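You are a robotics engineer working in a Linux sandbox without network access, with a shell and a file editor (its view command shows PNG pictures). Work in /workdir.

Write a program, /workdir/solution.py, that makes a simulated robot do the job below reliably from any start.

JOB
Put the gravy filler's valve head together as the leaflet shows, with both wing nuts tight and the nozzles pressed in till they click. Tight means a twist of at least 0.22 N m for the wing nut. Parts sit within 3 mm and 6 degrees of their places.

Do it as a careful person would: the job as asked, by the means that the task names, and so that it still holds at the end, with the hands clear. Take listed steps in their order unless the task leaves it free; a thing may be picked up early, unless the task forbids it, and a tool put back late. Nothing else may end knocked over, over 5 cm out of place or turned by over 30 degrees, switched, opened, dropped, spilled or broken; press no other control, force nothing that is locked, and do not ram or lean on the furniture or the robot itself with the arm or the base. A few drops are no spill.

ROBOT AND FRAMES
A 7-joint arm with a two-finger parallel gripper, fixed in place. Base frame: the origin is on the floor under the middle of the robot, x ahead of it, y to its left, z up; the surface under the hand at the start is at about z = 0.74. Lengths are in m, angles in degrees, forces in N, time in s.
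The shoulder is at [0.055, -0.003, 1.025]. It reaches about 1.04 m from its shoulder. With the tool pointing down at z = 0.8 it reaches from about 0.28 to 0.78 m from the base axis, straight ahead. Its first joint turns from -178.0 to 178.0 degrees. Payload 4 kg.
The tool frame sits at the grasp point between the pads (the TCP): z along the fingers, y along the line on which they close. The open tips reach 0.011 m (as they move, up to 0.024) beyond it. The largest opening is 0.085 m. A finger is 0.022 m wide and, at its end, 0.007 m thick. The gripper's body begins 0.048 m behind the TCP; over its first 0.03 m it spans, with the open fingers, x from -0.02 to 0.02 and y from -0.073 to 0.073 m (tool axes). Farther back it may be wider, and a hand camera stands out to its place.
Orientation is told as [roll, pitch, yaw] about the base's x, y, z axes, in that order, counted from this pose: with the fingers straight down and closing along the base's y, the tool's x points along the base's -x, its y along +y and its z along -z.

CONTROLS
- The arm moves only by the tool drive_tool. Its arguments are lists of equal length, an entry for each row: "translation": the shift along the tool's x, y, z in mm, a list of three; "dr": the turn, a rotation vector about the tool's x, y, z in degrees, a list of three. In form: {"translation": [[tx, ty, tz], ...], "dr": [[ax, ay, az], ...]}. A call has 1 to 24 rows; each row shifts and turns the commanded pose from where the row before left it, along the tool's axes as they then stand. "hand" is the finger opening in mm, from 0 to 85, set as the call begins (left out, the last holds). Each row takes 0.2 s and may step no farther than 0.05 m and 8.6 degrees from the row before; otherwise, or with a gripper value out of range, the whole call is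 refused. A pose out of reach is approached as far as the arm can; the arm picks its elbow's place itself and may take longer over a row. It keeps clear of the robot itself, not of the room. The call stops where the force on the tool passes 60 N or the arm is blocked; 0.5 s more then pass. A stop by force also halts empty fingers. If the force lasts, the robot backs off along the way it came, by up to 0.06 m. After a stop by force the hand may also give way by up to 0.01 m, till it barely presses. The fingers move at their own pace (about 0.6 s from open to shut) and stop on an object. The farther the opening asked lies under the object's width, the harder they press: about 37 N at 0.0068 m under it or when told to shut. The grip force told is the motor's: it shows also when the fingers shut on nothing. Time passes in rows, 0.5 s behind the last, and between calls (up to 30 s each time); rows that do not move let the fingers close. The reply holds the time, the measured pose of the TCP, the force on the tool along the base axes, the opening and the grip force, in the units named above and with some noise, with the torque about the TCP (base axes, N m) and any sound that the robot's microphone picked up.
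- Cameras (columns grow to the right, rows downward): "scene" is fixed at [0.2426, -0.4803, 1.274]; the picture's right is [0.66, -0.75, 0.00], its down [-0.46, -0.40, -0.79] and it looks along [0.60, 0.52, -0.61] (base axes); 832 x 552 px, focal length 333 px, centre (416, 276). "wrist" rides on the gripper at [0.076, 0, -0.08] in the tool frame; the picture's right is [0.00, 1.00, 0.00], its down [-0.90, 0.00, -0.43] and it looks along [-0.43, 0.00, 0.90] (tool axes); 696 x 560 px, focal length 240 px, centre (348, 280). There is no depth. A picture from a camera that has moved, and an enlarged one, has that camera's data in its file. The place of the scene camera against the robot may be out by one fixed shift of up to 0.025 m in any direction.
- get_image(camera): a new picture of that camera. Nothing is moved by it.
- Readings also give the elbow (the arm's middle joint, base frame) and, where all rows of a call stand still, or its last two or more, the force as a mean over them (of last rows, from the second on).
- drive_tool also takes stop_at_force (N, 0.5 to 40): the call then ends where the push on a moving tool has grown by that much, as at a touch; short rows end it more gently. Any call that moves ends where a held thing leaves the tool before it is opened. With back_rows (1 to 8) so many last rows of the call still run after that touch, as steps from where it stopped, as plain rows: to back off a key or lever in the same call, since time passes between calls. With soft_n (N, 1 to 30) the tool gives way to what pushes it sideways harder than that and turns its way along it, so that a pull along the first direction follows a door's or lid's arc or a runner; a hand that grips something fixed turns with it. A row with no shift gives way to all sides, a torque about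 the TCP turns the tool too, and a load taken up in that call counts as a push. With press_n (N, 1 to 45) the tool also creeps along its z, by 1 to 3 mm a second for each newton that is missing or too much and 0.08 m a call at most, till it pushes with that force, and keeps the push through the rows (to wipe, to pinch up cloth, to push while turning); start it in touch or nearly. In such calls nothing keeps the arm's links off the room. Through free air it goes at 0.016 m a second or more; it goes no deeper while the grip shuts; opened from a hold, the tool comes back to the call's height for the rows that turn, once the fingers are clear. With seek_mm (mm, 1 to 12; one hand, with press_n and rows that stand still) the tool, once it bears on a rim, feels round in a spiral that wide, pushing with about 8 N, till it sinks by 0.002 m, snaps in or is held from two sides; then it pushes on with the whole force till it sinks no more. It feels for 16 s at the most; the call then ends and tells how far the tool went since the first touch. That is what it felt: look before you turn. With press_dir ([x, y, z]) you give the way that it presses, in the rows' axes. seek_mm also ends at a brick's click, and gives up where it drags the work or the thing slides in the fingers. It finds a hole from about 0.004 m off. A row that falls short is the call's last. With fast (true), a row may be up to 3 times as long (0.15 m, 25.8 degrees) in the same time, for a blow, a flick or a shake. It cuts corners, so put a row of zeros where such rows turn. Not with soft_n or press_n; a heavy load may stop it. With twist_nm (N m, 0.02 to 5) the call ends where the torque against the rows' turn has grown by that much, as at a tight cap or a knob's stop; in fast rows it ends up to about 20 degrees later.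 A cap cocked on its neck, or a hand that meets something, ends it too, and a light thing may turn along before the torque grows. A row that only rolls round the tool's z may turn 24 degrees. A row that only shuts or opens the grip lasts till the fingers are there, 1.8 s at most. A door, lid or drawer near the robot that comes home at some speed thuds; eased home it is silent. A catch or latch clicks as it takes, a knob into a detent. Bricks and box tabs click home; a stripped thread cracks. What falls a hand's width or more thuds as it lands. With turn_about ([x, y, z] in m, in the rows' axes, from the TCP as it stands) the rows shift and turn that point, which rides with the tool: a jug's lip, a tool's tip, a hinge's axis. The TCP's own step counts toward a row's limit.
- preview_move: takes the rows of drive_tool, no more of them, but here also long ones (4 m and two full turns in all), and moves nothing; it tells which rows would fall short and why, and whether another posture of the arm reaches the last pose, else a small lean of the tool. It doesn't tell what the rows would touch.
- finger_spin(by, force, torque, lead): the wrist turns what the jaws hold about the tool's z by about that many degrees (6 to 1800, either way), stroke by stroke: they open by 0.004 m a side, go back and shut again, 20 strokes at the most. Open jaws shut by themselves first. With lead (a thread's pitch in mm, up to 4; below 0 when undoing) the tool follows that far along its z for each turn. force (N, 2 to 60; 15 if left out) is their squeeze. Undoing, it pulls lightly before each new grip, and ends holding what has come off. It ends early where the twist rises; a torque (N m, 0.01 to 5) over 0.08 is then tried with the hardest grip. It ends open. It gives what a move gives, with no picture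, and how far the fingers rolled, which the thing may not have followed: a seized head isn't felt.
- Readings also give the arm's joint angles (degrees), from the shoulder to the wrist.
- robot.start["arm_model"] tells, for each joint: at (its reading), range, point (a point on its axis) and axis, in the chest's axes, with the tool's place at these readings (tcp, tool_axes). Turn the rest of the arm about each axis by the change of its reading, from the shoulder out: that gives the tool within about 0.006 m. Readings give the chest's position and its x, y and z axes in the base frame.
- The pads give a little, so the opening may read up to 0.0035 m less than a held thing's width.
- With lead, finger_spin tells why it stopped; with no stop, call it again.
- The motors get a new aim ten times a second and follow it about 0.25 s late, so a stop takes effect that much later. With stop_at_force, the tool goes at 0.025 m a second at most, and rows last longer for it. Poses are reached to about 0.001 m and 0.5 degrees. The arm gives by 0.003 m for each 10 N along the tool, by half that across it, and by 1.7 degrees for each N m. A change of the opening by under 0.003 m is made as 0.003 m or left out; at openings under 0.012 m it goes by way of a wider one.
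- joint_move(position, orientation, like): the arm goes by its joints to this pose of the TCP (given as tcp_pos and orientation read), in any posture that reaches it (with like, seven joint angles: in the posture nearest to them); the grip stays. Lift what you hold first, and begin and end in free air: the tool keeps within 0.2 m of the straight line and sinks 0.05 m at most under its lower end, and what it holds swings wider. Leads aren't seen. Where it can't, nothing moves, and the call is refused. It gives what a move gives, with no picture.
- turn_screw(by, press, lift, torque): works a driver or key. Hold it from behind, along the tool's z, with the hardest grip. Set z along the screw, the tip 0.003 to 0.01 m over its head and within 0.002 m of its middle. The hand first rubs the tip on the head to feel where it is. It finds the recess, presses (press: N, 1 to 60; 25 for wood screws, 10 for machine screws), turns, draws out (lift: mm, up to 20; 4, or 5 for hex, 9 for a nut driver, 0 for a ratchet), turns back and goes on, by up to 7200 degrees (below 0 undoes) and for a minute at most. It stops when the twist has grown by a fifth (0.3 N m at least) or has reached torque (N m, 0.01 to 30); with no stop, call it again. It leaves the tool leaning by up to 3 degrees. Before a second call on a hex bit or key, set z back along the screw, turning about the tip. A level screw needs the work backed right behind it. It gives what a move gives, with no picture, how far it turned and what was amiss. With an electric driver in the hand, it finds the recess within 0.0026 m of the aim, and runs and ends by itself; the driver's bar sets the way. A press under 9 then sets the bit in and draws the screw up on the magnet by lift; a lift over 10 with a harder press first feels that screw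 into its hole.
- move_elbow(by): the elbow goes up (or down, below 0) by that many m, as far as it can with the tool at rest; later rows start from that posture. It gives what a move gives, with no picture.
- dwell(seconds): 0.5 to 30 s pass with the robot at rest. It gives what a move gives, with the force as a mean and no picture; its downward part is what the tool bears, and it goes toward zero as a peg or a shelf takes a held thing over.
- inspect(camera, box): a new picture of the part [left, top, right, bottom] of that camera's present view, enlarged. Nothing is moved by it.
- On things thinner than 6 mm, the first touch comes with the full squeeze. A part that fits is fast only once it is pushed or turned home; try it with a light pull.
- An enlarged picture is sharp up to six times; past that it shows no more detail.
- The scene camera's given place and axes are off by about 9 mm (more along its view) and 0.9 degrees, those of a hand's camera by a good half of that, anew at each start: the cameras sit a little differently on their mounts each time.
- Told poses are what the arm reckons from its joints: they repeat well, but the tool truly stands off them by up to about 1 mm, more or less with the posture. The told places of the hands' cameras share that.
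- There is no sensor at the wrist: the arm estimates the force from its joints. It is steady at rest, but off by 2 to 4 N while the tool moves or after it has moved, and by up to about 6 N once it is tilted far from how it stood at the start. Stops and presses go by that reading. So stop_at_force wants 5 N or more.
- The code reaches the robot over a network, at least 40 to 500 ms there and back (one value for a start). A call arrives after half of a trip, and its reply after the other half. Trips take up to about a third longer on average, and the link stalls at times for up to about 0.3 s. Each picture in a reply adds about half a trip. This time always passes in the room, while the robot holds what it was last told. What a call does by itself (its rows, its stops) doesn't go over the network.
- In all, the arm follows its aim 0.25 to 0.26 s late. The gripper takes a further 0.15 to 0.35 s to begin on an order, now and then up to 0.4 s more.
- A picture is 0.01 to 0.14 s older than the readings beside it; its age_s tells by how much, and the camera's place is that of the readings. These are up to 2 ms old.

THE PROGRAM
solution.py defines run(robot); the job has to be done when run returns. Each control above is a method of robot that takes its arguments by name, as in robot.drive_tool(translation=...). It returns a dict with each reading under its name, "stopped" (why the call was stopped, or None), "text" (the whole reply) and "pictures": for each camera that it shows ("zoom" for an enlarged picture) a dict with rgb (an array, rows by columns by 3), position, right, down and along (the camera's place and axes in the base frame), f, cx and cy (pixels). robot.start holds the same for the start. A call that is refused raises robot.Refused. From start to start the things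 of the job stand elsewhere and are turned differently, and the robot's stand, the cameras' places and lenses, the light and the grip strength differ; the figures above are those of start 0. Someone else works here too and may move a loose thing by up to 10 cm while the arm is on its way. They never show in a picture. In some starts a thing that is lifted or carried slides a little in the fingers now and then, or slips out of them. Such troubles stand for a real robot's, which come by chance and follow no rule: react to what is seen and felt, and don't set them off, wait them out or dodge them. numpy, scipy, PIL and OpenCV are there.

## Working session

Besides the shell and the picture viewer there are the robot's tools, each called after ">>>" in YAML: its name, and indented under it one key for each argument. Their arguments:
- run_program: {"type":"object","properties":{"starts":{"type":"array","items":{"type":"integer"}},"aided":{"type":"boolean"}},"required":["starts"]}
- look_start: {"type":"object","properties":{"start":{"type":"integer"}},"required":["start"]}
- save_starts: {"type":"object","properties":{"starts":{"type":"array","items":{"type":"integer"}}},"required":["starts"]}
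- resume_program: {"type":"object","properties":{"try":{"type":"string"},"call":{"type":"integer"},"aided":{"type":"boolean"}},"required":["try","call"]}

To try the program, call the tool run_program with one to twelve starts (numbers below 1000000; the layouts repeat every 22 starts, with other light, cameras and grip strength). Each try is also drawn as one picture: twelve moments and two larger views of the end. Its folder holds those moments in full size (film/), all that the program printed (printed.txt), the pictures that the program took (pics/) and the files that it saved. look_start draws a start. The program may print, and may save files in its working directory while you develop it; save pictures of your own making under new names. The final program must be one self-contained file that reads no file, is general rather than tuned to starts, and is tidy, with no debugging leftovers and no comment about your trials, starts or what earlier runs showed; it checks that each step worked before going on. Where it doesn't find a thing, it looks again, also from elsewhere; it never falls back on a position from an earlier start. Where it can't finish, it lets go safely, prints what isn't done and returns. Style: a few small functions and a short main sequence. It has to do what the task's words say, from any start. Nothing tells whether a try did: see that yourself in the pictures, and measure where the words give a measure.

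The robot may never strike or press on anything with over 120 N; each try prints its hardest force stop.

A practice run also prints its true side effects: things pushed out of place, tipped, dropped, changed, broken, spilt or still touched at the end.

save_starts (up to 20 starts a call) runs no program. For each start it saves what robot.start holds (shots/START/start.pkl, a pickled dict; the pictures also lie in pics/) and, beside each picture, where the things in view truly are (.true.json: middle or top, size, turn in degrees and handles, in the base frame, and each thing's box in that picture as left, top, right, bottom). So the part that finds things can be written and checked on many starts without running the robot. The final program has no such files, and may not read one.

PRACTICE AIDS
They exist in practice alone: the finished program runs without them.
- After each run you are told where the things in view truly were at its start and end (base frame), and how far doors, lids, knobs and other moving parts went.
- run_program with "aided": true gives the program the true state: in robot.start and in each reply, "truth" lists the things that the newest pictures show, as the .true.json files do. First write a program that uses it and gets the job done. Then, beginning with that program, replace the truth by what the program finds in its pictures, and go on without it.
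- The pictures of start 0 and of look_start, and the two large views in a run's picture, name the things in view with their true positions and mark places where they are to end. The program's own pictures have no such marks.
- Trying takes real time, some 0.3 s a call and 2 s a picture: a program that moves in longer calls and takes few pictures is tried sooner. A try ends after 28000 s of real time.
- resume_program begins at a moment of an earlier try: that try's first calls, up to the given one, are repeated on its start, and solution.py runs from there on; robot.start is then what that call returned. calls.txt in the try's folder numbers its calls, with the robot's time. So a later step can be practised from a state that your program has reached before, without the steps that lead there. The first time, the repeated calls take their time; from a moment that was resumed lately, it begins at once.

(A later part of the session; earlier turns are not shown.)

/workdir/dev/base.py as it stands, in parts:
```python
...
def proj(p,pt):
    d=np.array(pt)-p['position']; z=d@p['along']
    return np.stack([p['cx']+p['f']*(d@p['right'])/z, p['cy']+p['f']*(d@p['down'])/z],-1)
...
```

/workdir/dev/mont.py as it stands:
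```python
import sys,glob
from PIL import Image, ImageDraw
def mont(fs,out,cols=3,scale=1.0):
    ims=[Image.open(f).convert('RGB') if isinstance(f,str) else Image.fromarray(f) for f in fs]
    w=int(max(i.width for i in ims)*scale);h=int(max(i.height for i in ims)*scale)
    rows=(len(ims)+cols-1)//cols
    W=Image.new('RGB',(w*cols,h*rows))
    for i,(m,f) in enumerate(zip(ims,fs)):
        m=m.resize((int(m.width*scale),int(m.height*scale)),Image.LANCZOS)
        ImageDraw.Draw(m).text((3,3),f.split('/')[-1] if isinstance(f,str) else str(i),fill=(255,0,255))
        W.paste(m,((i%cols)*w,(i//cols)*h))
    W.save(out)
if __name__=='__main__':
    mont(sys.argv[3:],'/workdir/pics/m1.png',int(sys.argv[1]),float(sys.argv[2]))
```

View /workdir/pics/m1.png

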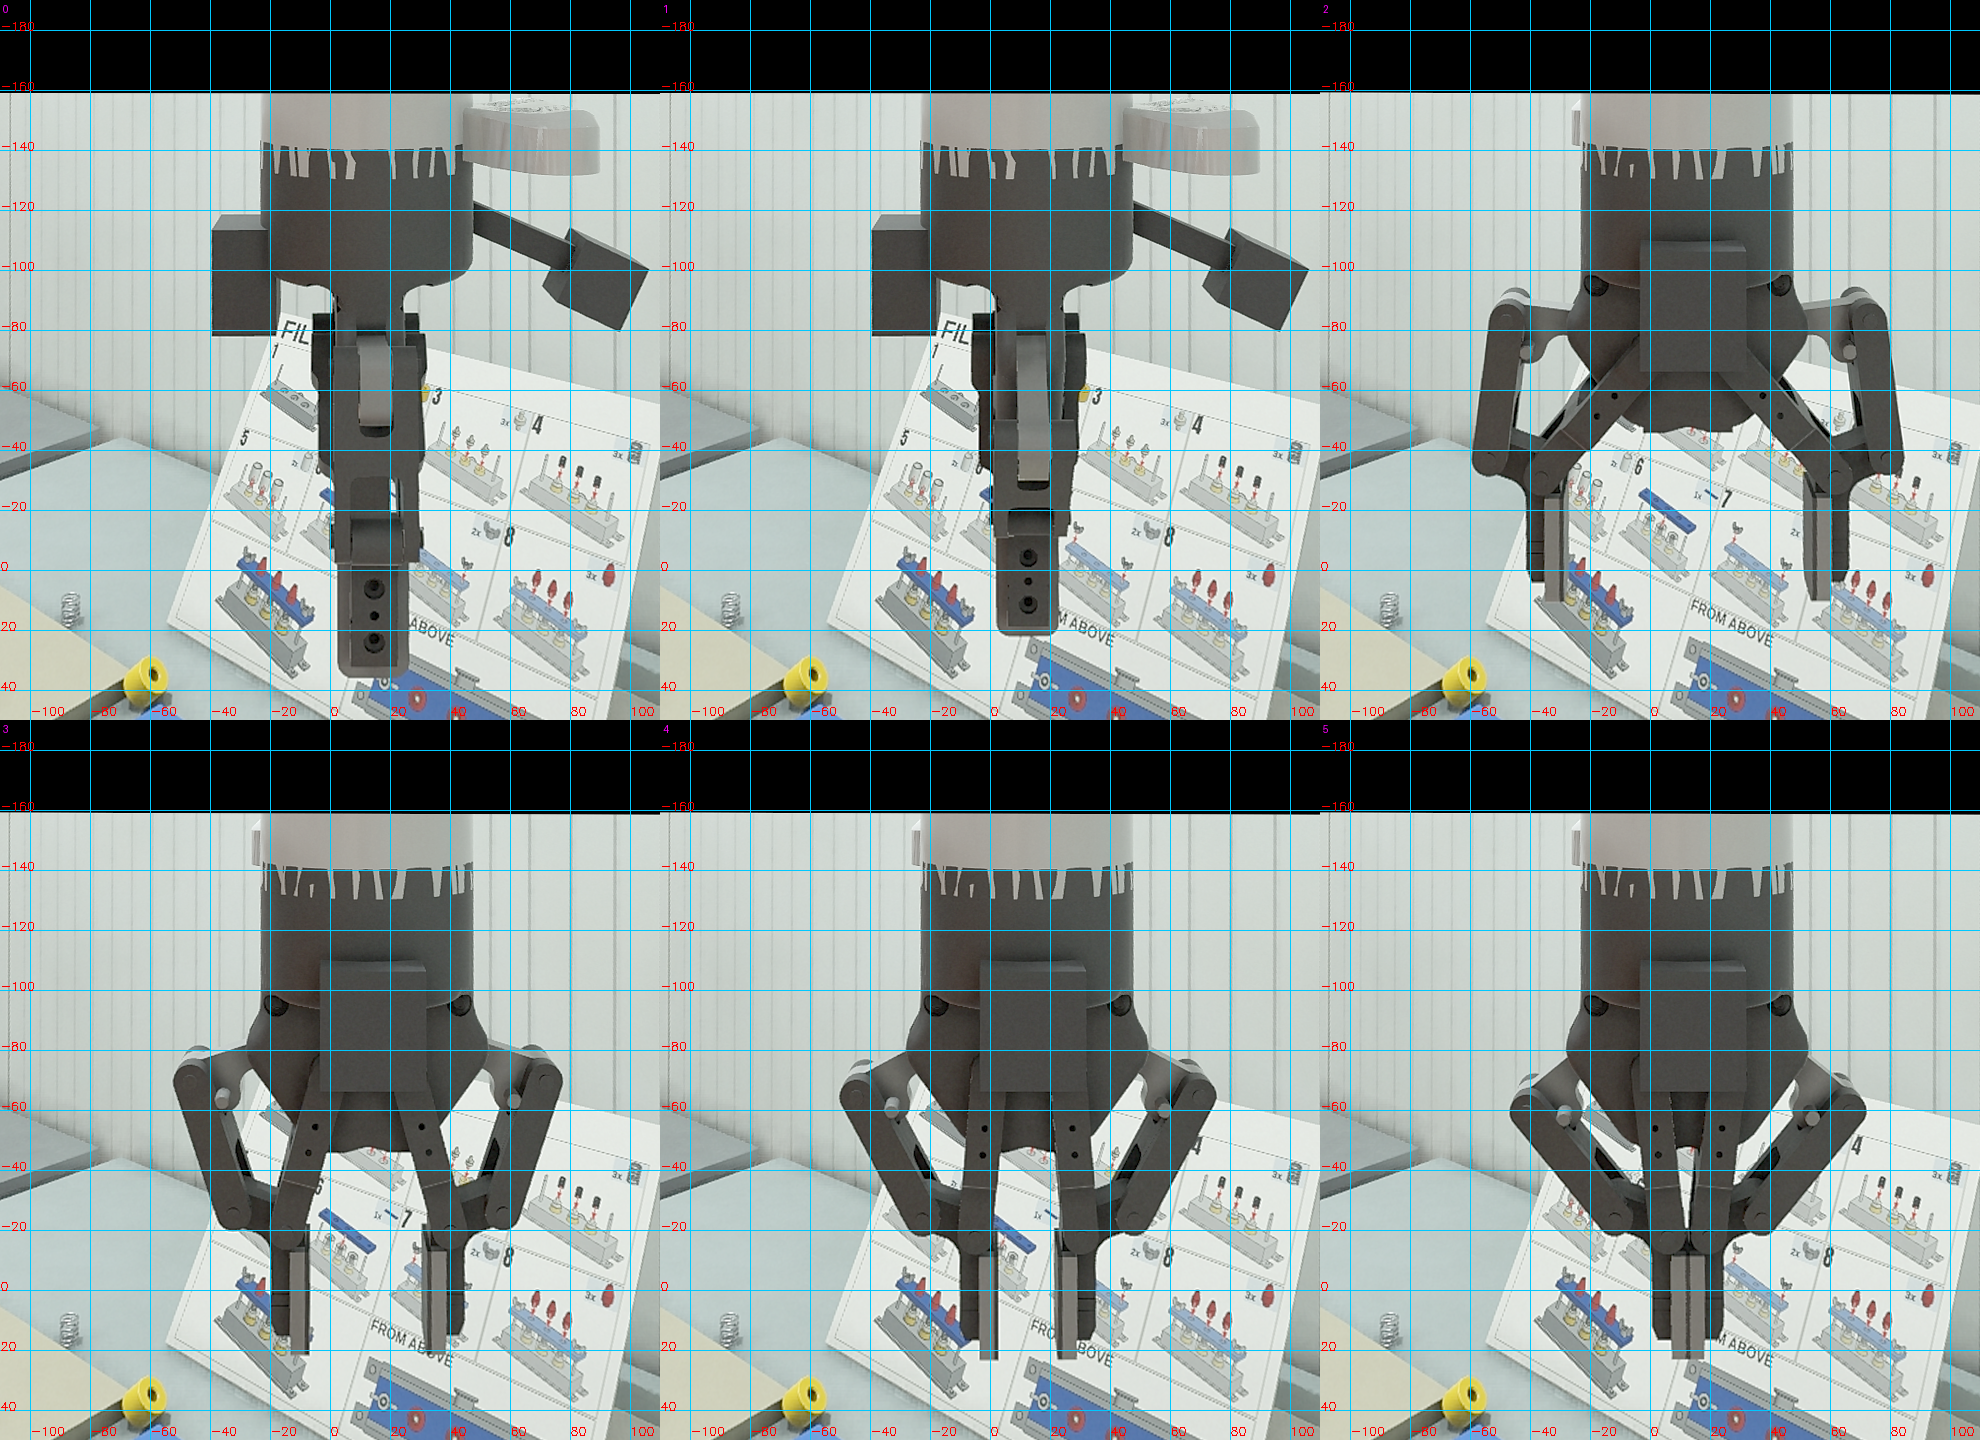

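```bash
cd /workdir; cat > dev/ba0.py <<'E'
import sys; sys.path.insert(0,'/workdir/dev')
from base import *; from mont import mont
import cv2
from scipy.optimize import least_squares
np.set_printoptions(precision=2,suppress=True,linewidth=200)
def corrected(p,x):
    C=np.c_[p['right'],p['down'],p['along']]; C=Rot.from_matrix(C).as_matrix()
    C2=C@Rot.from_rotvec(np.radians(x[3:6])).as_matrix()
    return dict(p,position=p['position']+C@x[:3]/1000,right=C2[:,0],down=C2[:,1],along=C2[:,2])
def rect(p,o,ex,ey,xr,yr,s):
    a,b=np.meshgrid(np.arange(xr[0],xr[1],1/s),np.arange(yr[0],yr[1],1/s))
    uv=proj(p,o+(a[...,None]*ex+b[...,None]*ey)/1000).astype(np.float32)
    return cv2.remap(p['rgb'],uv[...,0],uv[...,1],cv2.INTER_CUBIC)
def dots(p):
    g=cv2.GaussianBlur(p['rgb'].astype(np.float32).mean(2),(0,0),0.8); out=[]
    for th in (45,60,75,90):
        n,lab,st,ce=cv2.connectedComponentsWithStats((g<th).astype(np.uint8))
        for i in range(1,n):
            x,y,w,h,a=st[i]
            if 250<a<1200 and a>0.72*w*h and 0.6<w/h<1.6 and np.ptp(p['rgb'][lab==i].mean(0))<10 and g[lab==i].std()<9: out.append(ce[i])
    res=[]
    for c in out:
        if any(np.hypot(*(c-r))<5 for r in res): continue
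        t=np.linspace(0,2*np.pi,48,endpoint=False); rr=np.arange(5,21,.25)
        pr=cv2.remap(g,np.float32(c[0]+np.outer(np.cos(t),rr)),np.float32(c[1]+np.outer(np.sin(t),rr)),cv2.INTER_CUBIC)
        d=np.diff(np.log(pr),axis=1); k=rr[d.argmax(1)]+.125
        e=cv2.fitEllipse(np.float32(np.c_[c[0]+k*np.cos(t),c[1]+k*np.sin(t)])); res.append(np.array(e[0]))
    return res
def calib(d,verbose=True):
    L=pickle.load(open(f'/workdir/runs/{d}/log.pkl','rb')); obs=[]
    for tag,r,p,_ in L:
        if tag!='body': continue
        D=dots(p); W=[]
        for c in D:
            v=p['along']+p['right']*(c[0]-p['cx'])/p['f']+p['down']*(c[1]-p['cy'])/p['f']
            W.append(p['position']+v*(0.772-p['position'][2])/v[2])
        obs+=[(p,c,w) for c,w in zip(D,W)]
    W=np.array([o[2] for o in obs]); cl=[]
    for w in W:
        if (np.linalg.norm(W-w,axis=1)<0.018).sum()>=3 and not any(np.linalg.norm(w-c)<0.025 for c in cl): cl.append(w)
    cl=np.array(sorted(cl,key=lambda c:c[1]))
    obs=[(p,c,np.linalg.norm(cl-w,axis=1).argmin()) for p,c,w in obs if np.linalg.norm(cl-w,axis=1).min()<0.025]
    def f(x): return np.concatenate([(proj(corrected(p,x),x[6:].reshape(-1,3)[k]/1000)-c)*260/p['f'] for p,c,k in obs]+[x[:3]*0.02,x[3:6]*0.1])
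    s=least_squares(f,np.r_[np.zeros(6),cl.ravel()*1000],loss='soft_l1',f_scale=0.3)
    P=s.x[6:].reshape(-1,3)
    if verbose: print(d,len(obs),'cam',s.x[:6],'rms',s.fun[:-6].std(),'\n',P,np.linalg.norm(np.diff(P,axis=0),axis=1))
    return L,s.x[:6],P
if __name__=='__main__':
    for d in ('006_start0','007_start7','007_start9','007_start21','007_start4'): calib(d)
E
python3 dev/ba0.py
```

```text
006_start0 20 cam [-4.85 -2.13 -2.14 -0.36 -0.08 -0.56] rms 0.09699191257218895 
 [[552.02 -53.5  770.79]
 [551.88   0.06 770.58]
 [551.69  53.69 770.69]] [53.56 53.63]
007_start7 4 cam [-0.15 -3.55 -1.21  0.25 -0.96 -0.2 ] rms 0.03369139490937473 
 [[549.72 -54.52 770.87]] []
007_start9 4 cam [-7.62  5.37  2.47 -0.91  0.89 -1.29] rms 0.04843079240667799 
 [[ 600.08 -108.27  769.98]] []
007_start21 7 cam [-3.03 -1.52 -1.08 -0.04  0.32 -0.32] rms 0.04630557420348985 
 [[550.21  -6.89 770.82]
 [549.73  49.81 770.56]] [56.71]
007_start4 4 cam [-0.53 -1.69  0.04 -0.95  0.58 -0.3 ] rms 0.0642395937022922 
 [[549.39  -6.53 770.3 ]] []/workdir/dev/ba0.py:26: RuntimeWarning: divide by zero encountered in log
  d=np.diff(np.log(pr),axis=1); k=rr[d.argmax(1)]+.125
/workdir/dev/ba0.py:26: RuntimeWarning: invalid value encountered in log
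  d=np.diff(np.log(pr),axis=1); k=rr[d.argmax(1)]+.125
numpy/lib/_function_base_impl.py:1518: RuntimeWarning: invalid value encountered in subtract
  a = op(a[slice1], a[slice2])
```

```bash
cd /workdir; python3 - <<'E'
import json,collections
for i in range(26):
    T={}
    for c in ('scene','wrist'):
        for t in json.load(open(f'/workdir/shots/{i}/pics/000_{c}.true.json'))['things']:
            T.setdefault(t['name'],set()).add(tuple(int(round(x*1000)) for x in t['size']))
            if set(t)-{'name','centre','size','yaw','tilt','foot_top_z','box'}: print(t)
    print(i,' '.join(f"{k[:6]}{v}".replace(' ','') for k,v in T.items()))
import pickle
seen={}
for d in ('006_start0','007_start7','007_start9','007_start21','007_start4'):
    for l in pickle.load(open(f'runs/{d}/log.pkl','rb')):
        for t in (l[3] or []):
            if t['name'] not in ('valve seat','poppet','spring','sight tube','wing nut','nozzle','head cover'): seen[(d,t['name'],tuple(t['centre']))]=t
for k,t in seen.items(): print(k[0],{a:b for a,b in t.items() if a!='box'})
E
```

```text
0 valve{(30,30,22)} poppet{(24,24,38)} spring{(18,17,26)} sight{(40,40,49)} headc{(244,48,12)} wingn{(42,19,25)} nozzle{(25,25,44)}
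1 valve{(30,30,22)} poppet{(24,24,38)} spring{(18,17,26)} sight{(40,40,49)} headc{(244,48,12)} wingn{(42,19,25)} nozzle{(25,25,44)}
2 valve{(30,30,22)} poppet{(24,24,38)} spring{(18,17,26)} sight{(40,40,49)} headc{(244,48,12)} wingn{(42,19,25)} nozzle{(25,25,44)}
3 valve{(30,30,22)} poppet{(24,24,38)} spring{(18,17,26)} sight{(40,40,49)} headc{(244,48,12)} wingn{(42,19,25)} nozzle{(25,25,44)}
4 valve{(30,30,22)} poppet{(24,24,38)} spring{(18,17,26)} sight{(40,40,49)} headc{(244,48,12)} wingn{(42,19,25)} nozzle{(25,25,44)}
5 valve{(30,30,22)} poppet{(24,24,38)} spring{(18,17,26)} sight{(40,40,49)} headc{(244,48,12)} wingn{(42,19,25)} nozzle{(25,25,44)}
6 valve{(30,30,22)} poppet{(24,24,38)} spring{(18,17,26)} sight{(40,40,49)} headc{(244,48,12)} wingn{(42,19,25)} nozzle{(25,25,44)}
7 valve{(30,30,22)} poppet{(24,24,38)} spring{(18,17,26)} sight{(40,40,49)} headc{(244,48,12)} wingn{(42,19,25)} nozzle{(25,25,44)}
8 valve{(30,30,22)} poppet{(24,24,38)} spring{(18,17,26)} sight{(40,40,49)} headc{(244,48,12)} wingn{(42,19,25)} nozzle{(25,25,44)}
9 valve{(30,30,22)} poppet{(24,24,38)} spring{(18,17,26)} sight{(40,40,49)} headc{(244,48,12)} wingn{(42,19,25)} nozzle{(25,25,44)}
10 valve{(30,30,22)} poppet{(24,24,38)} spring{(18,17,26)} sight{(40,40,49)} headc{(244,48,12)} wingn{(42,19,25)} nozzle{(25,25,44)}
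11 valve{(30,30,22)} poppet{(24,24,38)} spring{(18,17,26)} sight{(40,40,49)} headc{(244,48,12)} wingn{(42,19,25)} nozzle{(25,25,44)}
12 valve{(30,30,22)} poppet{(24,24,38)} spring{(18,17,26)} sight{(40,40,49)} headc{(244,48,12)} wingn{(42,19,25)} nozzle{(25,25,44)}
13 valve{(30,30,22)} poppet{(24,24,38)} spring{(18,17,26)} sight{(40,40,49)} headc{(244,48,12)} wingn{(42,19,25)} nozzle{(25,25,44)}
14 valve{(30,30,22)} poppet{(24,24,38)} spring{(18,17,26)} sight{(40,40,49)} headc{(244,48,12)} wingn{(42,19,25)} nozzle{(25,25,44)}
15 valve{(30,30,22)} poppet{(24,24,38)} spring{(18,17,26)} sight{(40,40,49)} headc{(244,48,12)} wingn{(42,19,25)} nozzle{(25,25,44)}
16 valve{(30,30,22)} poppet{(24,24,38)} spring{(18,17,26)} sight{(40,40,49)} headc{(244,48,12)} wingn{(42,19,25)} nozzle{(25,25,44)}
17 valve{(30,30,22)} poppet{(24,24,38)} spring{(18,17,26)} sight{(40,40,49)} headc{(244,48,12)} wingn{(42,19,25)} nozzle{(25,25,44)}
18 valve{(30,30,22)} poppet{(24,24,38)} spring{(18,17,26)} sight{(40,40,49)} headc{(244,48,12)} wingn{(42,19,25)} nozzle{(25,25,44)}
19 valve{(30,30,22)} poppet{(24,24,38)} spring{(18,17,26)} sight{(40,40,49)} headc{(244,48,12)} wingn{(42,19,25)} nozzle{(25,25,44)}
20 valve{(30,30,22)} poppet{(24,24,38)} spring{(18,17,26)} sight{(40,40,49)} headc{(244,48,12)} wingn{(42,19,25)} nozzle{(25,25,44)}
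21 valve{(30,30,22)} poppet{(24,24,38)} spring{(18,17,26)} sight{(40,40,49)} headc{(244,48,12)} wingn{(42,19,25)} nozzle{(25,25,44)}
22 valve{(30,30,22)} poppet{(24,24,38)} spring{(18,17,26)} sight{(40,40,49)} headc{(244,48,12)} wingn{(42,19,25)} nozzle{(25,25,44)}
23 valve{(30,30,22)} poppet{(24,24,38)} spring{(18,17,26)} sight{(40,40,49)} headc{(244,48,12)} wingn{(42,19,25)} nozzle{(25,25,44)}
24 valve{(30,30,22)} poppet{(24,24,38)} spring{(18,17,26)} sight{(40,40,49)} headc{(244,48,12)} wingn{(42,19,25)} nozzle{(25,25,44)}
25 valve{(30,30,22)} poppet{(24,24,38)} spring{(18,17,26)} sight{(40,40,49)} headc{(244,48,12)} wingn{(42,19,25)} nozzle{(25,25,44)}
```

```bash
cd /workdir; cat > dev/meas.py <<'E'
import sys; sys.path.insert(0,'/workdir/dev')
from ba0 import *
L,x,P=calib('006_start0',False)
V=[corrected(l[2],x) if l[0]!='hand' else None for l in L]
def grid(im,xr,yr,s,st):
    im=im.copy(); ov=im.copy()
    for g in range(int(np.ceil(xr[0]/st))*st,xr[1],st):
        u=int((g-xr[0])*s); cv2.line(ov,(u,0),(u,im.shape[0]),(255,0,255),1); cv2.putText(im,str(g),(u,im.shape[0]-3),0,0.35,(255,0,0));cv2.putText(ov,str(g),(u,im.shape[0]-3),0,0.35,(255,0,0))
    for g in range(int(np.ceil(yr[0]/st))*st,yr[1],st):
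        u=int((g-yr[0])*s); cv2.line(ov,(0,u),(im.shape[1],u),(255,0,255),1); cv2.putText(im,str(g),(0,u),0,0.35,(255,0,0));cv2.putText(ov,str(g),(0,u),0,0.35,(255,0,0))
    return cv2.addWeighted(im,0.7,ov,0.3,0)
ex=(P[2]-P[0])/np.linalg.norm(P[2]-P[0]); ex[2]=0; ez=np.array([0,0,1.]); ey=np.cross(ex,ez)
O=P.mean(0)/1000
if __name__=='__main__':
    ims=[]
    for z in (0.7805,):
        o=O.copy(); o[2]=z
        for i in (10,13,9): ims.append(grid(rect(V[i],o,ex,ey,(-150,150),(-50,70),5),(-150,150),(-50,70),5,10))
    mont(ims,'pics/m1.png',1,1)
E
python3 dev/meas.py 2>/dev/null
```

```text
(no output)
```

View /workdir/pics/m1.png

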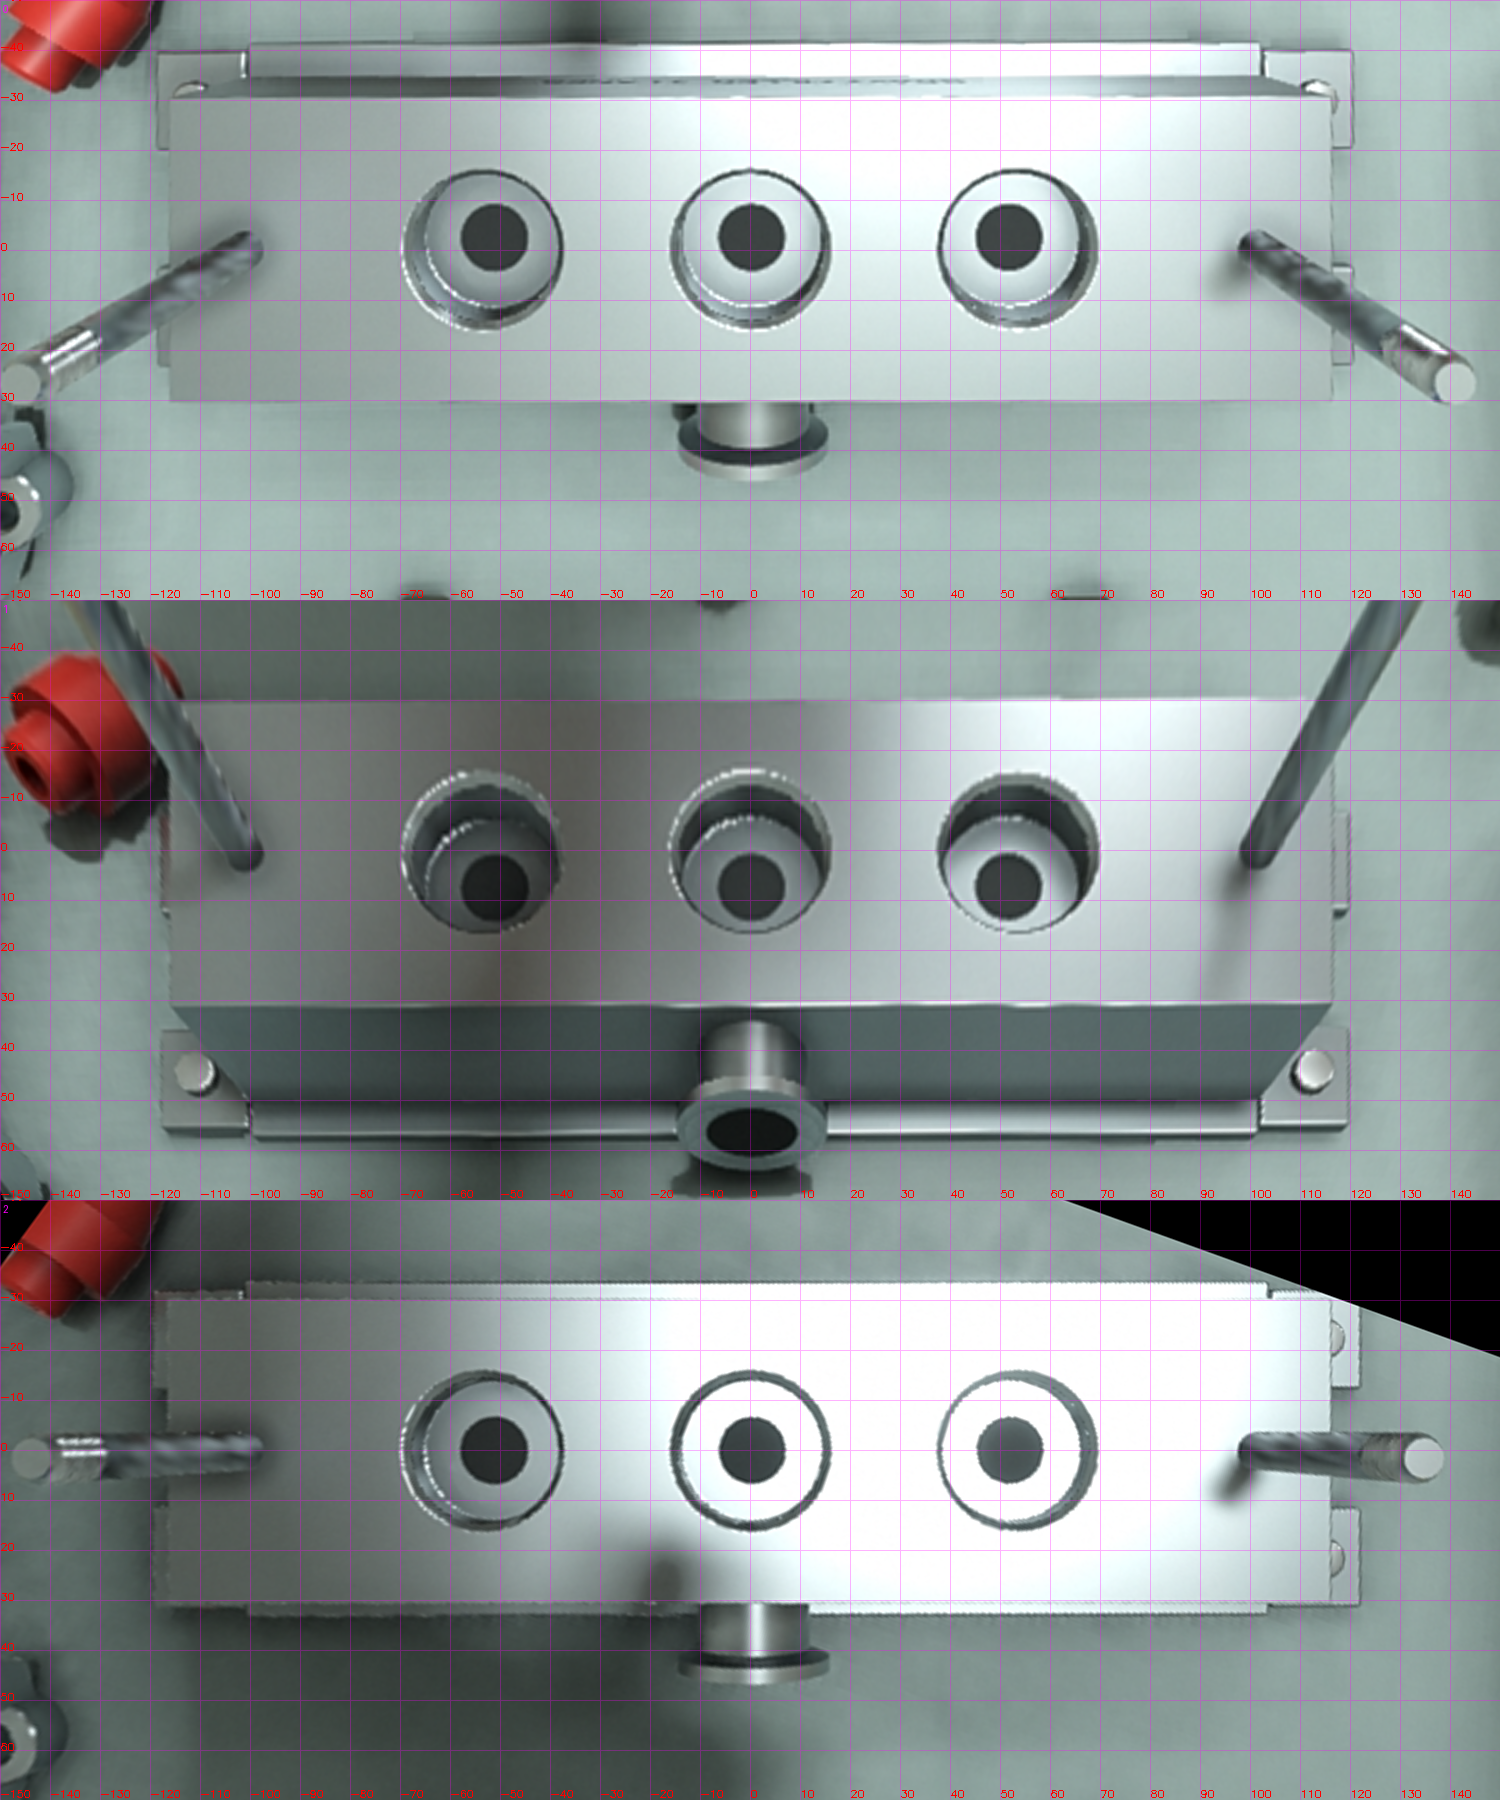

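```bash
cd /workdir; mkdir -p src; cat > src/10_geometry.py <<'E'
import itertools
from dataclasses import dataclass

import cv2
import numpy as np
from scipy import fft, ndimage
from scipy.spatial.transform import Rotation

X, Y, Z = np.eye(3)


# ---------------------------------------------------------------- geometry

def unit(v):
    return v / np.maximum(np.linalg.norm(v, axis=-1, keepdims=True), 1e-9)


def turn(axis, degrees):
    """Rotation matrix about an axis; an array of angles gives a stack of them."""
    return Rotation.from_rotvec(np.multiply.outer(np.radians(degrees), axis)).as_matrix()


def pose(R=np.eye(3), p=(0, 0, 0)):
    """4x4 pose from a rotation and a position; stacks of either give a stack."""
    R, p = np.asarray(R, float), np.asarray(p, float)
    T = np.zeros(np.broadcast_shapes(R.shape[:-2], p.shape[:-1]) + (4, 4))
    T[..., :3, :3], T[..., :3, 3], T[..., 3, 3] = R, p, 1
    return T


def apply(T, points):
    points = np.asarray(points, float)
    return points @ np.swapaxes(T[..., :3, :3], -1, -2) + (T[..., None, :3, 3] if T.ndim > 2 else T[:3, 3])


def shifted(T, by):
    return pose(p=by) @ T


def raised(T, by):
    return shifted(T, by * Z)


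def angle(a, b):
    return np.degrees(np.arccos(np.clip(np.sum(unit(a) * unit(b), -1), -1, 1)))


def heading(v):
    return np.degrees(np.arctan2(v[..., 1], v[..., 0]))


def polar(radius, degrees, z=0.0):
    return turn(Z, degrees) @ (radius * X) + z * Z


def gap(a, b):
    """Distance between the origins of two poses."""
    return np.linalg.norm(a[..., :3, 3] - b[..., :3, 3], axis=-1)


inv = np.linalg.inv
E
cat > src/20_shapes.py <<'E'


# ---------------------------------------------------------------- shapes

SPACING = 2.0   # between samples along an edge


def along_edge(a, b):
    """Evenly spaced points on a straight edge, and its direction at each."""
    a, b = np.asarray(a, float), np.asarray(b, float)
    n = max(1, round(np.linalg.norm(b - a) / SPACING))
    return a + np.outer((np.arange(n) + 0.5) / n, b - a), np.tile(unit(b - a), (n, 1))


def ring(radius, z, x=0.0):
    t = np.linspace(0, 2 * np.pi, max(12, round(2 * np.pi * radius / SPACING)), endpoint=False)
    return np.c_[x + radius * np.cos(t), radius * np.sin(t), z + 0 * t], np.c_[-np.sin(t), np.cos(t), 0 * t]


def polygon(corners):
    return [along_edge(a, b) for a, b in zip(corners, np.roll(corners, -1, axis=0))]


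def rectangle(x, y, z):
    return polygon([(-x, -y, z), (x, -y, z), (x, y, z), (-x, y, z)])


class Lathe:
    """A turned solid about an upright axis at x; its profiles are (radius, z), bottom to top."""

    def __init__(self, outside, bore=(), x=0.0):
        self.outside, self.bore, self.x = np.array(outside, float), np.array(bore, float), x
        self.edges = [ring(r, z, x) for r, z in [*outside, *bore]]

    def holds(self, P, skin=0.15):
        r, z = np.hypot(P[..., 0] - self.x, P[..., 1]), P[..., 2]
        radius, height = self.outside.T
        inside = (z > height[0] + skin) & (z < height[-1] - skin) & (r < np.interp(z, height, radius) - skin)
        if len(self.bore):
            inside &= r > np.interp(z, self.bore[:, 1], self.bore[:, 0]) + skin
        return inside

    def limbs(self, eyes):
        """The side outlines as each eye sees them: points, directions and whether they exist."""
        eyes = eyes - self.x * X
        far, facing = np.hypot(eyes[:, :1], eyes[:, 1:2]) + 1e-6, np.arctan2(eyes[:, 1:2], eyes[:, :1])
        for (r0, z0), (r1, z1) in zip(self.outside, self.outside[1:]):
            if z1 - z0 < SPACING:
                continue
            r, z = along_edge((r0, z0), (r1, z1))[0].T
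            slope = (r1 - r0) / (z1 - z0)
            cosine = (r0 + slope * (eyes[:, 2:] - z0)) / far
            for side in (-1, 1):
                t = facing + side * np.arccos(np.clip(cosine, -1, 1)) + 0 * r
                yield (np.stack([self.x + r * np.cos(t), r * np.sin(t), z + 0 * t], -1),
                       unit(np.stack([slope * np.cos(t), slope * np.sin(t), 1 + 0 * t], -1)),
                       np.abs(cosine + 0 * r) < 1)


class Slab:
    """A convex (x, z) outline, given anticlockwise, from -half to half in y."""

    def __init__(self, outline, half):
        self.outline, self.half = np.array(outline, float), half
        self.edges = [e for y in (-half, half) for e in polygon(np.insert(self.outline, 1, y, axis=1))]

    def holds(self, P, skin=0.15):
        inside = np.abs(P[..., 1]) < self.half - skin
        for a, (dx, dz) in zip(self.outline, unit(np.roll(self.outline, -1, axis=0) - self.outline)):
            inside &= dx * (P[..., 2] - a[1]) - dz * (P[..., 0] - a[0]) > skin
        return inside

    def limbs(self, eyes):
        return ()


def block(x, y, bottom, top):
    slab = Slab([(-x, bottom), (x, bottom), (x, top), (-x, top)], y)
    slab.edges = rectangle(x, y, bottom) + rectangle(x, y, top)
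    return slab


class Shape:
    """Solids, with further edges drawn on them; `clear` is how much of a hidden edge shows through."""

    def __init__(self, solids=(), marks=(), clear=0.0):
        self.solids, self.clear = solids, clear
        edges = [e for solid in solids for e in solid.edges] + list(marks)
        self.points, self.directions = (np.concatenate(part) for part in zip(*edges))
        self.radius = np.linalg.norm(self.points, axis=1).max()

    def holds(self, P, skin=0.15):
        return np.any([solid.holds(P, skin) for solid in self.solids] or [np.zeros(P.shape[:-1], bool)], axis=0)

    def outline(self, poses, eye):
        """For a stack of poses: the edge points, their directions and how well the eye sees each."""
        eyes = apply(inv(poses), eye[None])[:, 0]
        shape = (len(poses),) + self.points.shape
        sets = [(np.broadcast_to(self.points, shape), np.broadcast_to(self.directions, shape), np.ones(shape[:2], bool))]
        sets += [limb for solid in self.solids for limb in solid.limbs(eyes)]
        P, D, real = (np.concatenate(part, axis=1) for part in zip(*sets))
        ray = unit(eyes[:, None] - P)
        steps = np.float32([0.7, 1.7, 3.5, 6.5, 11, 17, 25])[:, None, None, None]
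        hidden = self.holds(np.float32(P) + steps * np.float32(ray)).any(axis=0)
        weight = real * np.where(hidden, self.clear, 1.0) * np.linalg.norm(np.cross(D, ray), axis=-1)
        return apply(poses, P), D @ np.swapaxes(poses[:, :3, :3], 1, 2), weight


def mirrored(half):
    """A profile that is the same at both ends, from its upper half."""
    return [(r, -z) for r, z in reversed(half)] + half
E
cat > src/30_vision.py <<'E'


# ---------------------------------------------------------------- pictures

class View:
    """A picture, with its camera's true pose: the told pose times the mount's error."""

    def __init__(self, picture, error=np.eye(4)):
        axes = np.column_stack([picture[k] for k in ("right", "down", "along")])
        self.told = pose(Rotation.from_matrix(axes).as_matrix(), 1000 * np.asarray(picture["position"]))
        self.camera = self.told @ error
        self.f, self.centre = picture["f"], np.array([picture["cx"], picture["cy"]]) - 0.5
        self.rgb = np.asarray(picture["rgb"], np.uint8)
        self.log = np.log(np.float32(self.rgb) + 20)
        self.free = np.zeros(self.rgb.shape[:2], np.float32)
        self.free[3:-3, 3:-3] = 1
        self.slopes = {}

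    @property
    def eye(self):
        return self.camera[:3, 3]

    def project(self, P):
        q = (P - self.eye) @ self.camera[:3, :3]
        return self.centre + self.f * q[..., :2] / np.maximum(q[..., 2:], 1.0)

    def scale(self, P):
        """Pixels per mm at these points."""
        return self.f / np.maximum((P - self.eye) @ self.camera[:3, 2], 1.0)

    def sees(self, P):
        return sample(self.free, self.project(P)) > 0.99

    def gradient(self, blur):
        """Colour slopes along the picture's two axes, and how large the grain makes them."""
        if blur not in self.slopes:
            soft = cv2.GaussianBlur(self.log, (0, 0), blur)
            gx, gy = (cv2.Sobel(soft, -1, *order, scale=1 / 8) for order in ((1, 0), (0, 1)))
            self.slopes[blur] = gx, gy, np.percentile(np.sqrt((gx ** 2 + gy ** 2).sum(2))[::4, ::4], 40) + 0.001
        return self.slopes[blur]


def sample(image, uv):
    uv = np.float32(np.clip(uv, -9, 9999))
    flat = uv.reshape(-1, uv.shape[-2] if uv.ndim > 2 else 1, 2)
    return cv2.remap(image, flat, None, cv2.INTER_LINEAR).reshape(uv.shape[:-1] + image.shape[2:])


def match_edges(view, shape, T, reach):
    """Pair the model's edge points with the picture's edges up to `reach` off.

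    Gives the points, the way in which each must move to cross its edge, how far, and two weights:
    how well the point should show, and how clear an edge was found."""
    P, D, shows = (a[0] for a in shape.outline(T[None], view.eye))
    keep = (shows > 0.1) & view.sees(P)
    P, D, shows = P[keep], D[keep], shows[keep]
    if len(P) < 8:
        return P[:0], D[:0], shows[:0], shows[:0], shows[:0]
    across = unit(np.cross(D, P - view.eye))
    uv = view.project(P)
    normal = unit(view.project(P + 0.1 * D) - uv) @ [[0, 1], [-1, 0]]
    rate = np.sum((view.project(P + 0.1 * across) - uv) * normal, 1) / 0.1
    reach = max(reach, 1.5 / np.median(np.abs(rate)))
    gx, gy, grain = view.gradient(1.0 if reach * np.median(np.abs(rate)) < 9 else 2.0)
    offsets = np.linspace(-reach, reach, 25)
    line = uv[:, None] + (rate[:, None] * offsets)[..., None] * normal[:, None]
    gx, gy, (nx, ny) = sample(gx, line), sample(gy, line), normal.T[:, :, None, None]
    strength = np.linalg.norm(gx * nx + gy * ny, axis=2) - np.linalg.norm(gy * nx - gx * ny, axis=2)
    before, here, after = strength[:, :-2], strength[:, 1:-1], strength[:, 2:]
    clear = np.where((here > before) & (here >= after) & (here > 0), here ** 2 / (here ** 2 + (2.5 * grain) ** 2), 0)
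    best = np.arange(len(P)), np.argmax(clear * np.abs(here) ** 0.3 * np.exp(-1.5 * (offsets[1:-1] / reach) ** 2), 1)
    between = 0.5 * (before - after)[best] / np.minimum((before - 2 * here + after)[best], -1e-9)
    return P, across, offsets[1:-1][best[1]] + np.clip(between, -1, 1) * reach / 12, shows, clear[best]


def motion(step, about):
    """The rigid motion for a small shift and rotation vector about a point."""
    R = Rotation.from_rotvec(step[3:]).as_matrix()
    return pose(R, about - R @ about + step[:3])


def robust_step(J, misses, weights, spread, stiffness, strain):
    """Least-squares step that discounts outliers and is pulled toward -strain by `stiffness`."""
    step = np.zeros(J.shape[1])
    for _ in range(4):
        w = weights / (1 + ((misses - J @ step) / spread) ** 2)
        step = np.linalg.solve(J.T @ (w[:, None] * J) + stiffness, J.T @ (w * misses) - stiffness @ strain)
    return step


def refine(views, shape, T, reaches=(3, 2, 1.3, 0.9, 0.6, 0.6), firm=(0.01, 0.01, 0.01, 5, 5, 5), axes=np.eye(3)):
    """Fit a pose to the edges in the views; `firm` holds it back along and about `axes`."""
    frame = np.kron(np.eye(2), axes)
    stiffness, first = frame @ np.diag(firm) @ frame.T, T
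    for reach in reaches:
        P, across, misses, shows, clear = map(np.concatenate, zip(*(match_edges(v, shape, T, reach) for v in views)))
        strain = np.r_[T[:3, 3] - first[:3, 3], Rotation.from_matrix(T[:3, :3] @ first[:3, :3].T).as_rotvec()]
        J = np.c_[across, np.cross(P - T[:3, 3], across)]
        T = motion(robust_step(J, misses, shows * clear, reach / 3, stiffness, strain), T[:3, 3]) @ T
    return T


def agreement(view, shape, T):
    """The share of the model's edges that the picture shows where they should be."""
    P, _, misses, shows, clear = match_edges(view, shape, T, 0.8)
    if not len(P):
        return 0.0
    spread = max(0.35, 0.7 / view.scale(T[:3, 3]))
    return float(np.sum(shows * clear * np.exp(-0.5 * (misses / spread) ** 2)) / shows.sum())
E
cat > dev/util.py <<'E'
import glob,pickle,sys,types,time
import numpy as np, cv2
sys.path.insert(0,'/workdir/dev')
from mont import mont
np.set_printoptions(precision=2,suppress=True,linewidth=200)
def source(): return ''.join(open(f).read() for f in sorted(glob.glob('/workdir/src/*.py')))
def load():
    m=types.ModuleType('lib'); sys.modules['lib']=m
    open('/tmp/lib_src.py','w').write(source())
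    exec(compile(source(),'/tmp/lib_src.py','exec'),m.__dict__); return m
def draw(view,items,zoom=1,crop=None,gamma=1):
    im=cv2.resize(view.rgb,None,fx=zoom,fy=zoom,interpolation=cv2.INTER_CUBIC)
    if gamma!=1: im=(255*(im/255)**gamma).astype(np.uint8)
    for it in items:
        shape,T=it[:2]; col=it[2] if len(it)>2 else (255,0,255)
        P,D,w=(a[0] for a in shape.outline(T[None],view.eye))
        for p,ww in zip((view.project(P)+0.5)*zoom-0.5,w):
            if ww>0.1 and abs(p).max()<9000: cv2.circle(im,(int(p[0]*16),int(p[1]*16)),12,col,-1,cv2.LINE_AA,4)
        if len(it)>3:
            p=view.project(T[:3,3])*zoom
            if abs(p).max()<9000: cv2.putText(im,it[3],(int(p[0])+12,int(p[1])-12),0,0.45,col,1,cv2.LINE_AA)
    if crop is not None:
        c=view.project(crop[0])*zoom; h=int(crop[1]*view.scale(crop[0])*zoom)
        im=cv2.getRectSubPix(im,(2*h,2*h),(float(c[0]),float(c[1])))
        if len(crop)>2: im=cv2.resize(im,(crop[2],crop[2]),interpolation=cv2.INTER_AREA)
    return im
E
cat > dev/meas2.py <<'E'
import sys; sys.path.insert(0,'/workdir/dev')
from meas import L,V,rect,grid,P,ex,ey,ez,O
from util import *
from base import proj
import ba0
def tri(pts):
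    A=np.zeros((3,3));b=np.zeros(3)
    for p,(u,v) in pts:
        d=p['along']+p['right']*(u-p['cx'])/p['f']+p['down']*(v-p['cy'])/p['f']; d/=np.linalg.norm(d)
        M=np.eye(3)-np.outer(d,d);A+=M;b+=M@p['position']
    return np.linalg.solve(A,b)
ims=[]
# nozzle, lying nut: rectify at axis height
for i,c,z in ((37,(0.676,-0.174),0.7525),(38,(0.676,-0.174),0.7525),(39,(0.676,-0.174),0.7525)):
    a=np.radians(84); e1=np.array([np.cos(a),np.sin(a),0]); e2=np.cross(e1,ez)
    ims.append(grid(rect(V[i],np.r_[c,z],e1,e2,(-27,27),(-27,27),12),(-27,27),(-27,27),12,5))
for i,c,z in ((32,(0.766,-0.294),0.752),(33,(0.766,-0.294),0.752)):
    a=np.radians(98); e1=np.array([np.cos(a),np.sin(a),0]); e2=np.cross(e1,ez)
    ims.append(grid(rect(V[i],np.r_[c,z],e1,e2,(-27,27),(-27,27),12),(-27,27),(-27,27),12,5))
for i,c,z in ((35,(0.618,-0.175),0.753),(24,(0.491,0.286),0.765),(30,(0.54,-0.429),0.789),(15,(0.616,0.265),0.780)):
    ims.append(grid(rect(V[i],np.r_[c,z],np.array([1.,0,0]),np.array([0,-1.,0]),(-27,27),(-27,27),12),(-27,27),(-27,27),12,5))
mont(ims,'pics/m1.png',3,1)
E
python3 dev/meas2.py 2>&1 | grep -v -i warn | tail
```

```text
  d=np.diff(np.log(pr),axis=1); k=rr[d.argmax(1)]+.125
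  d=np.diff(np.log(pr),axis=1); k=rr[d.argmax(1)]+.125
  a = op(a[slice1], a[slice2])
```

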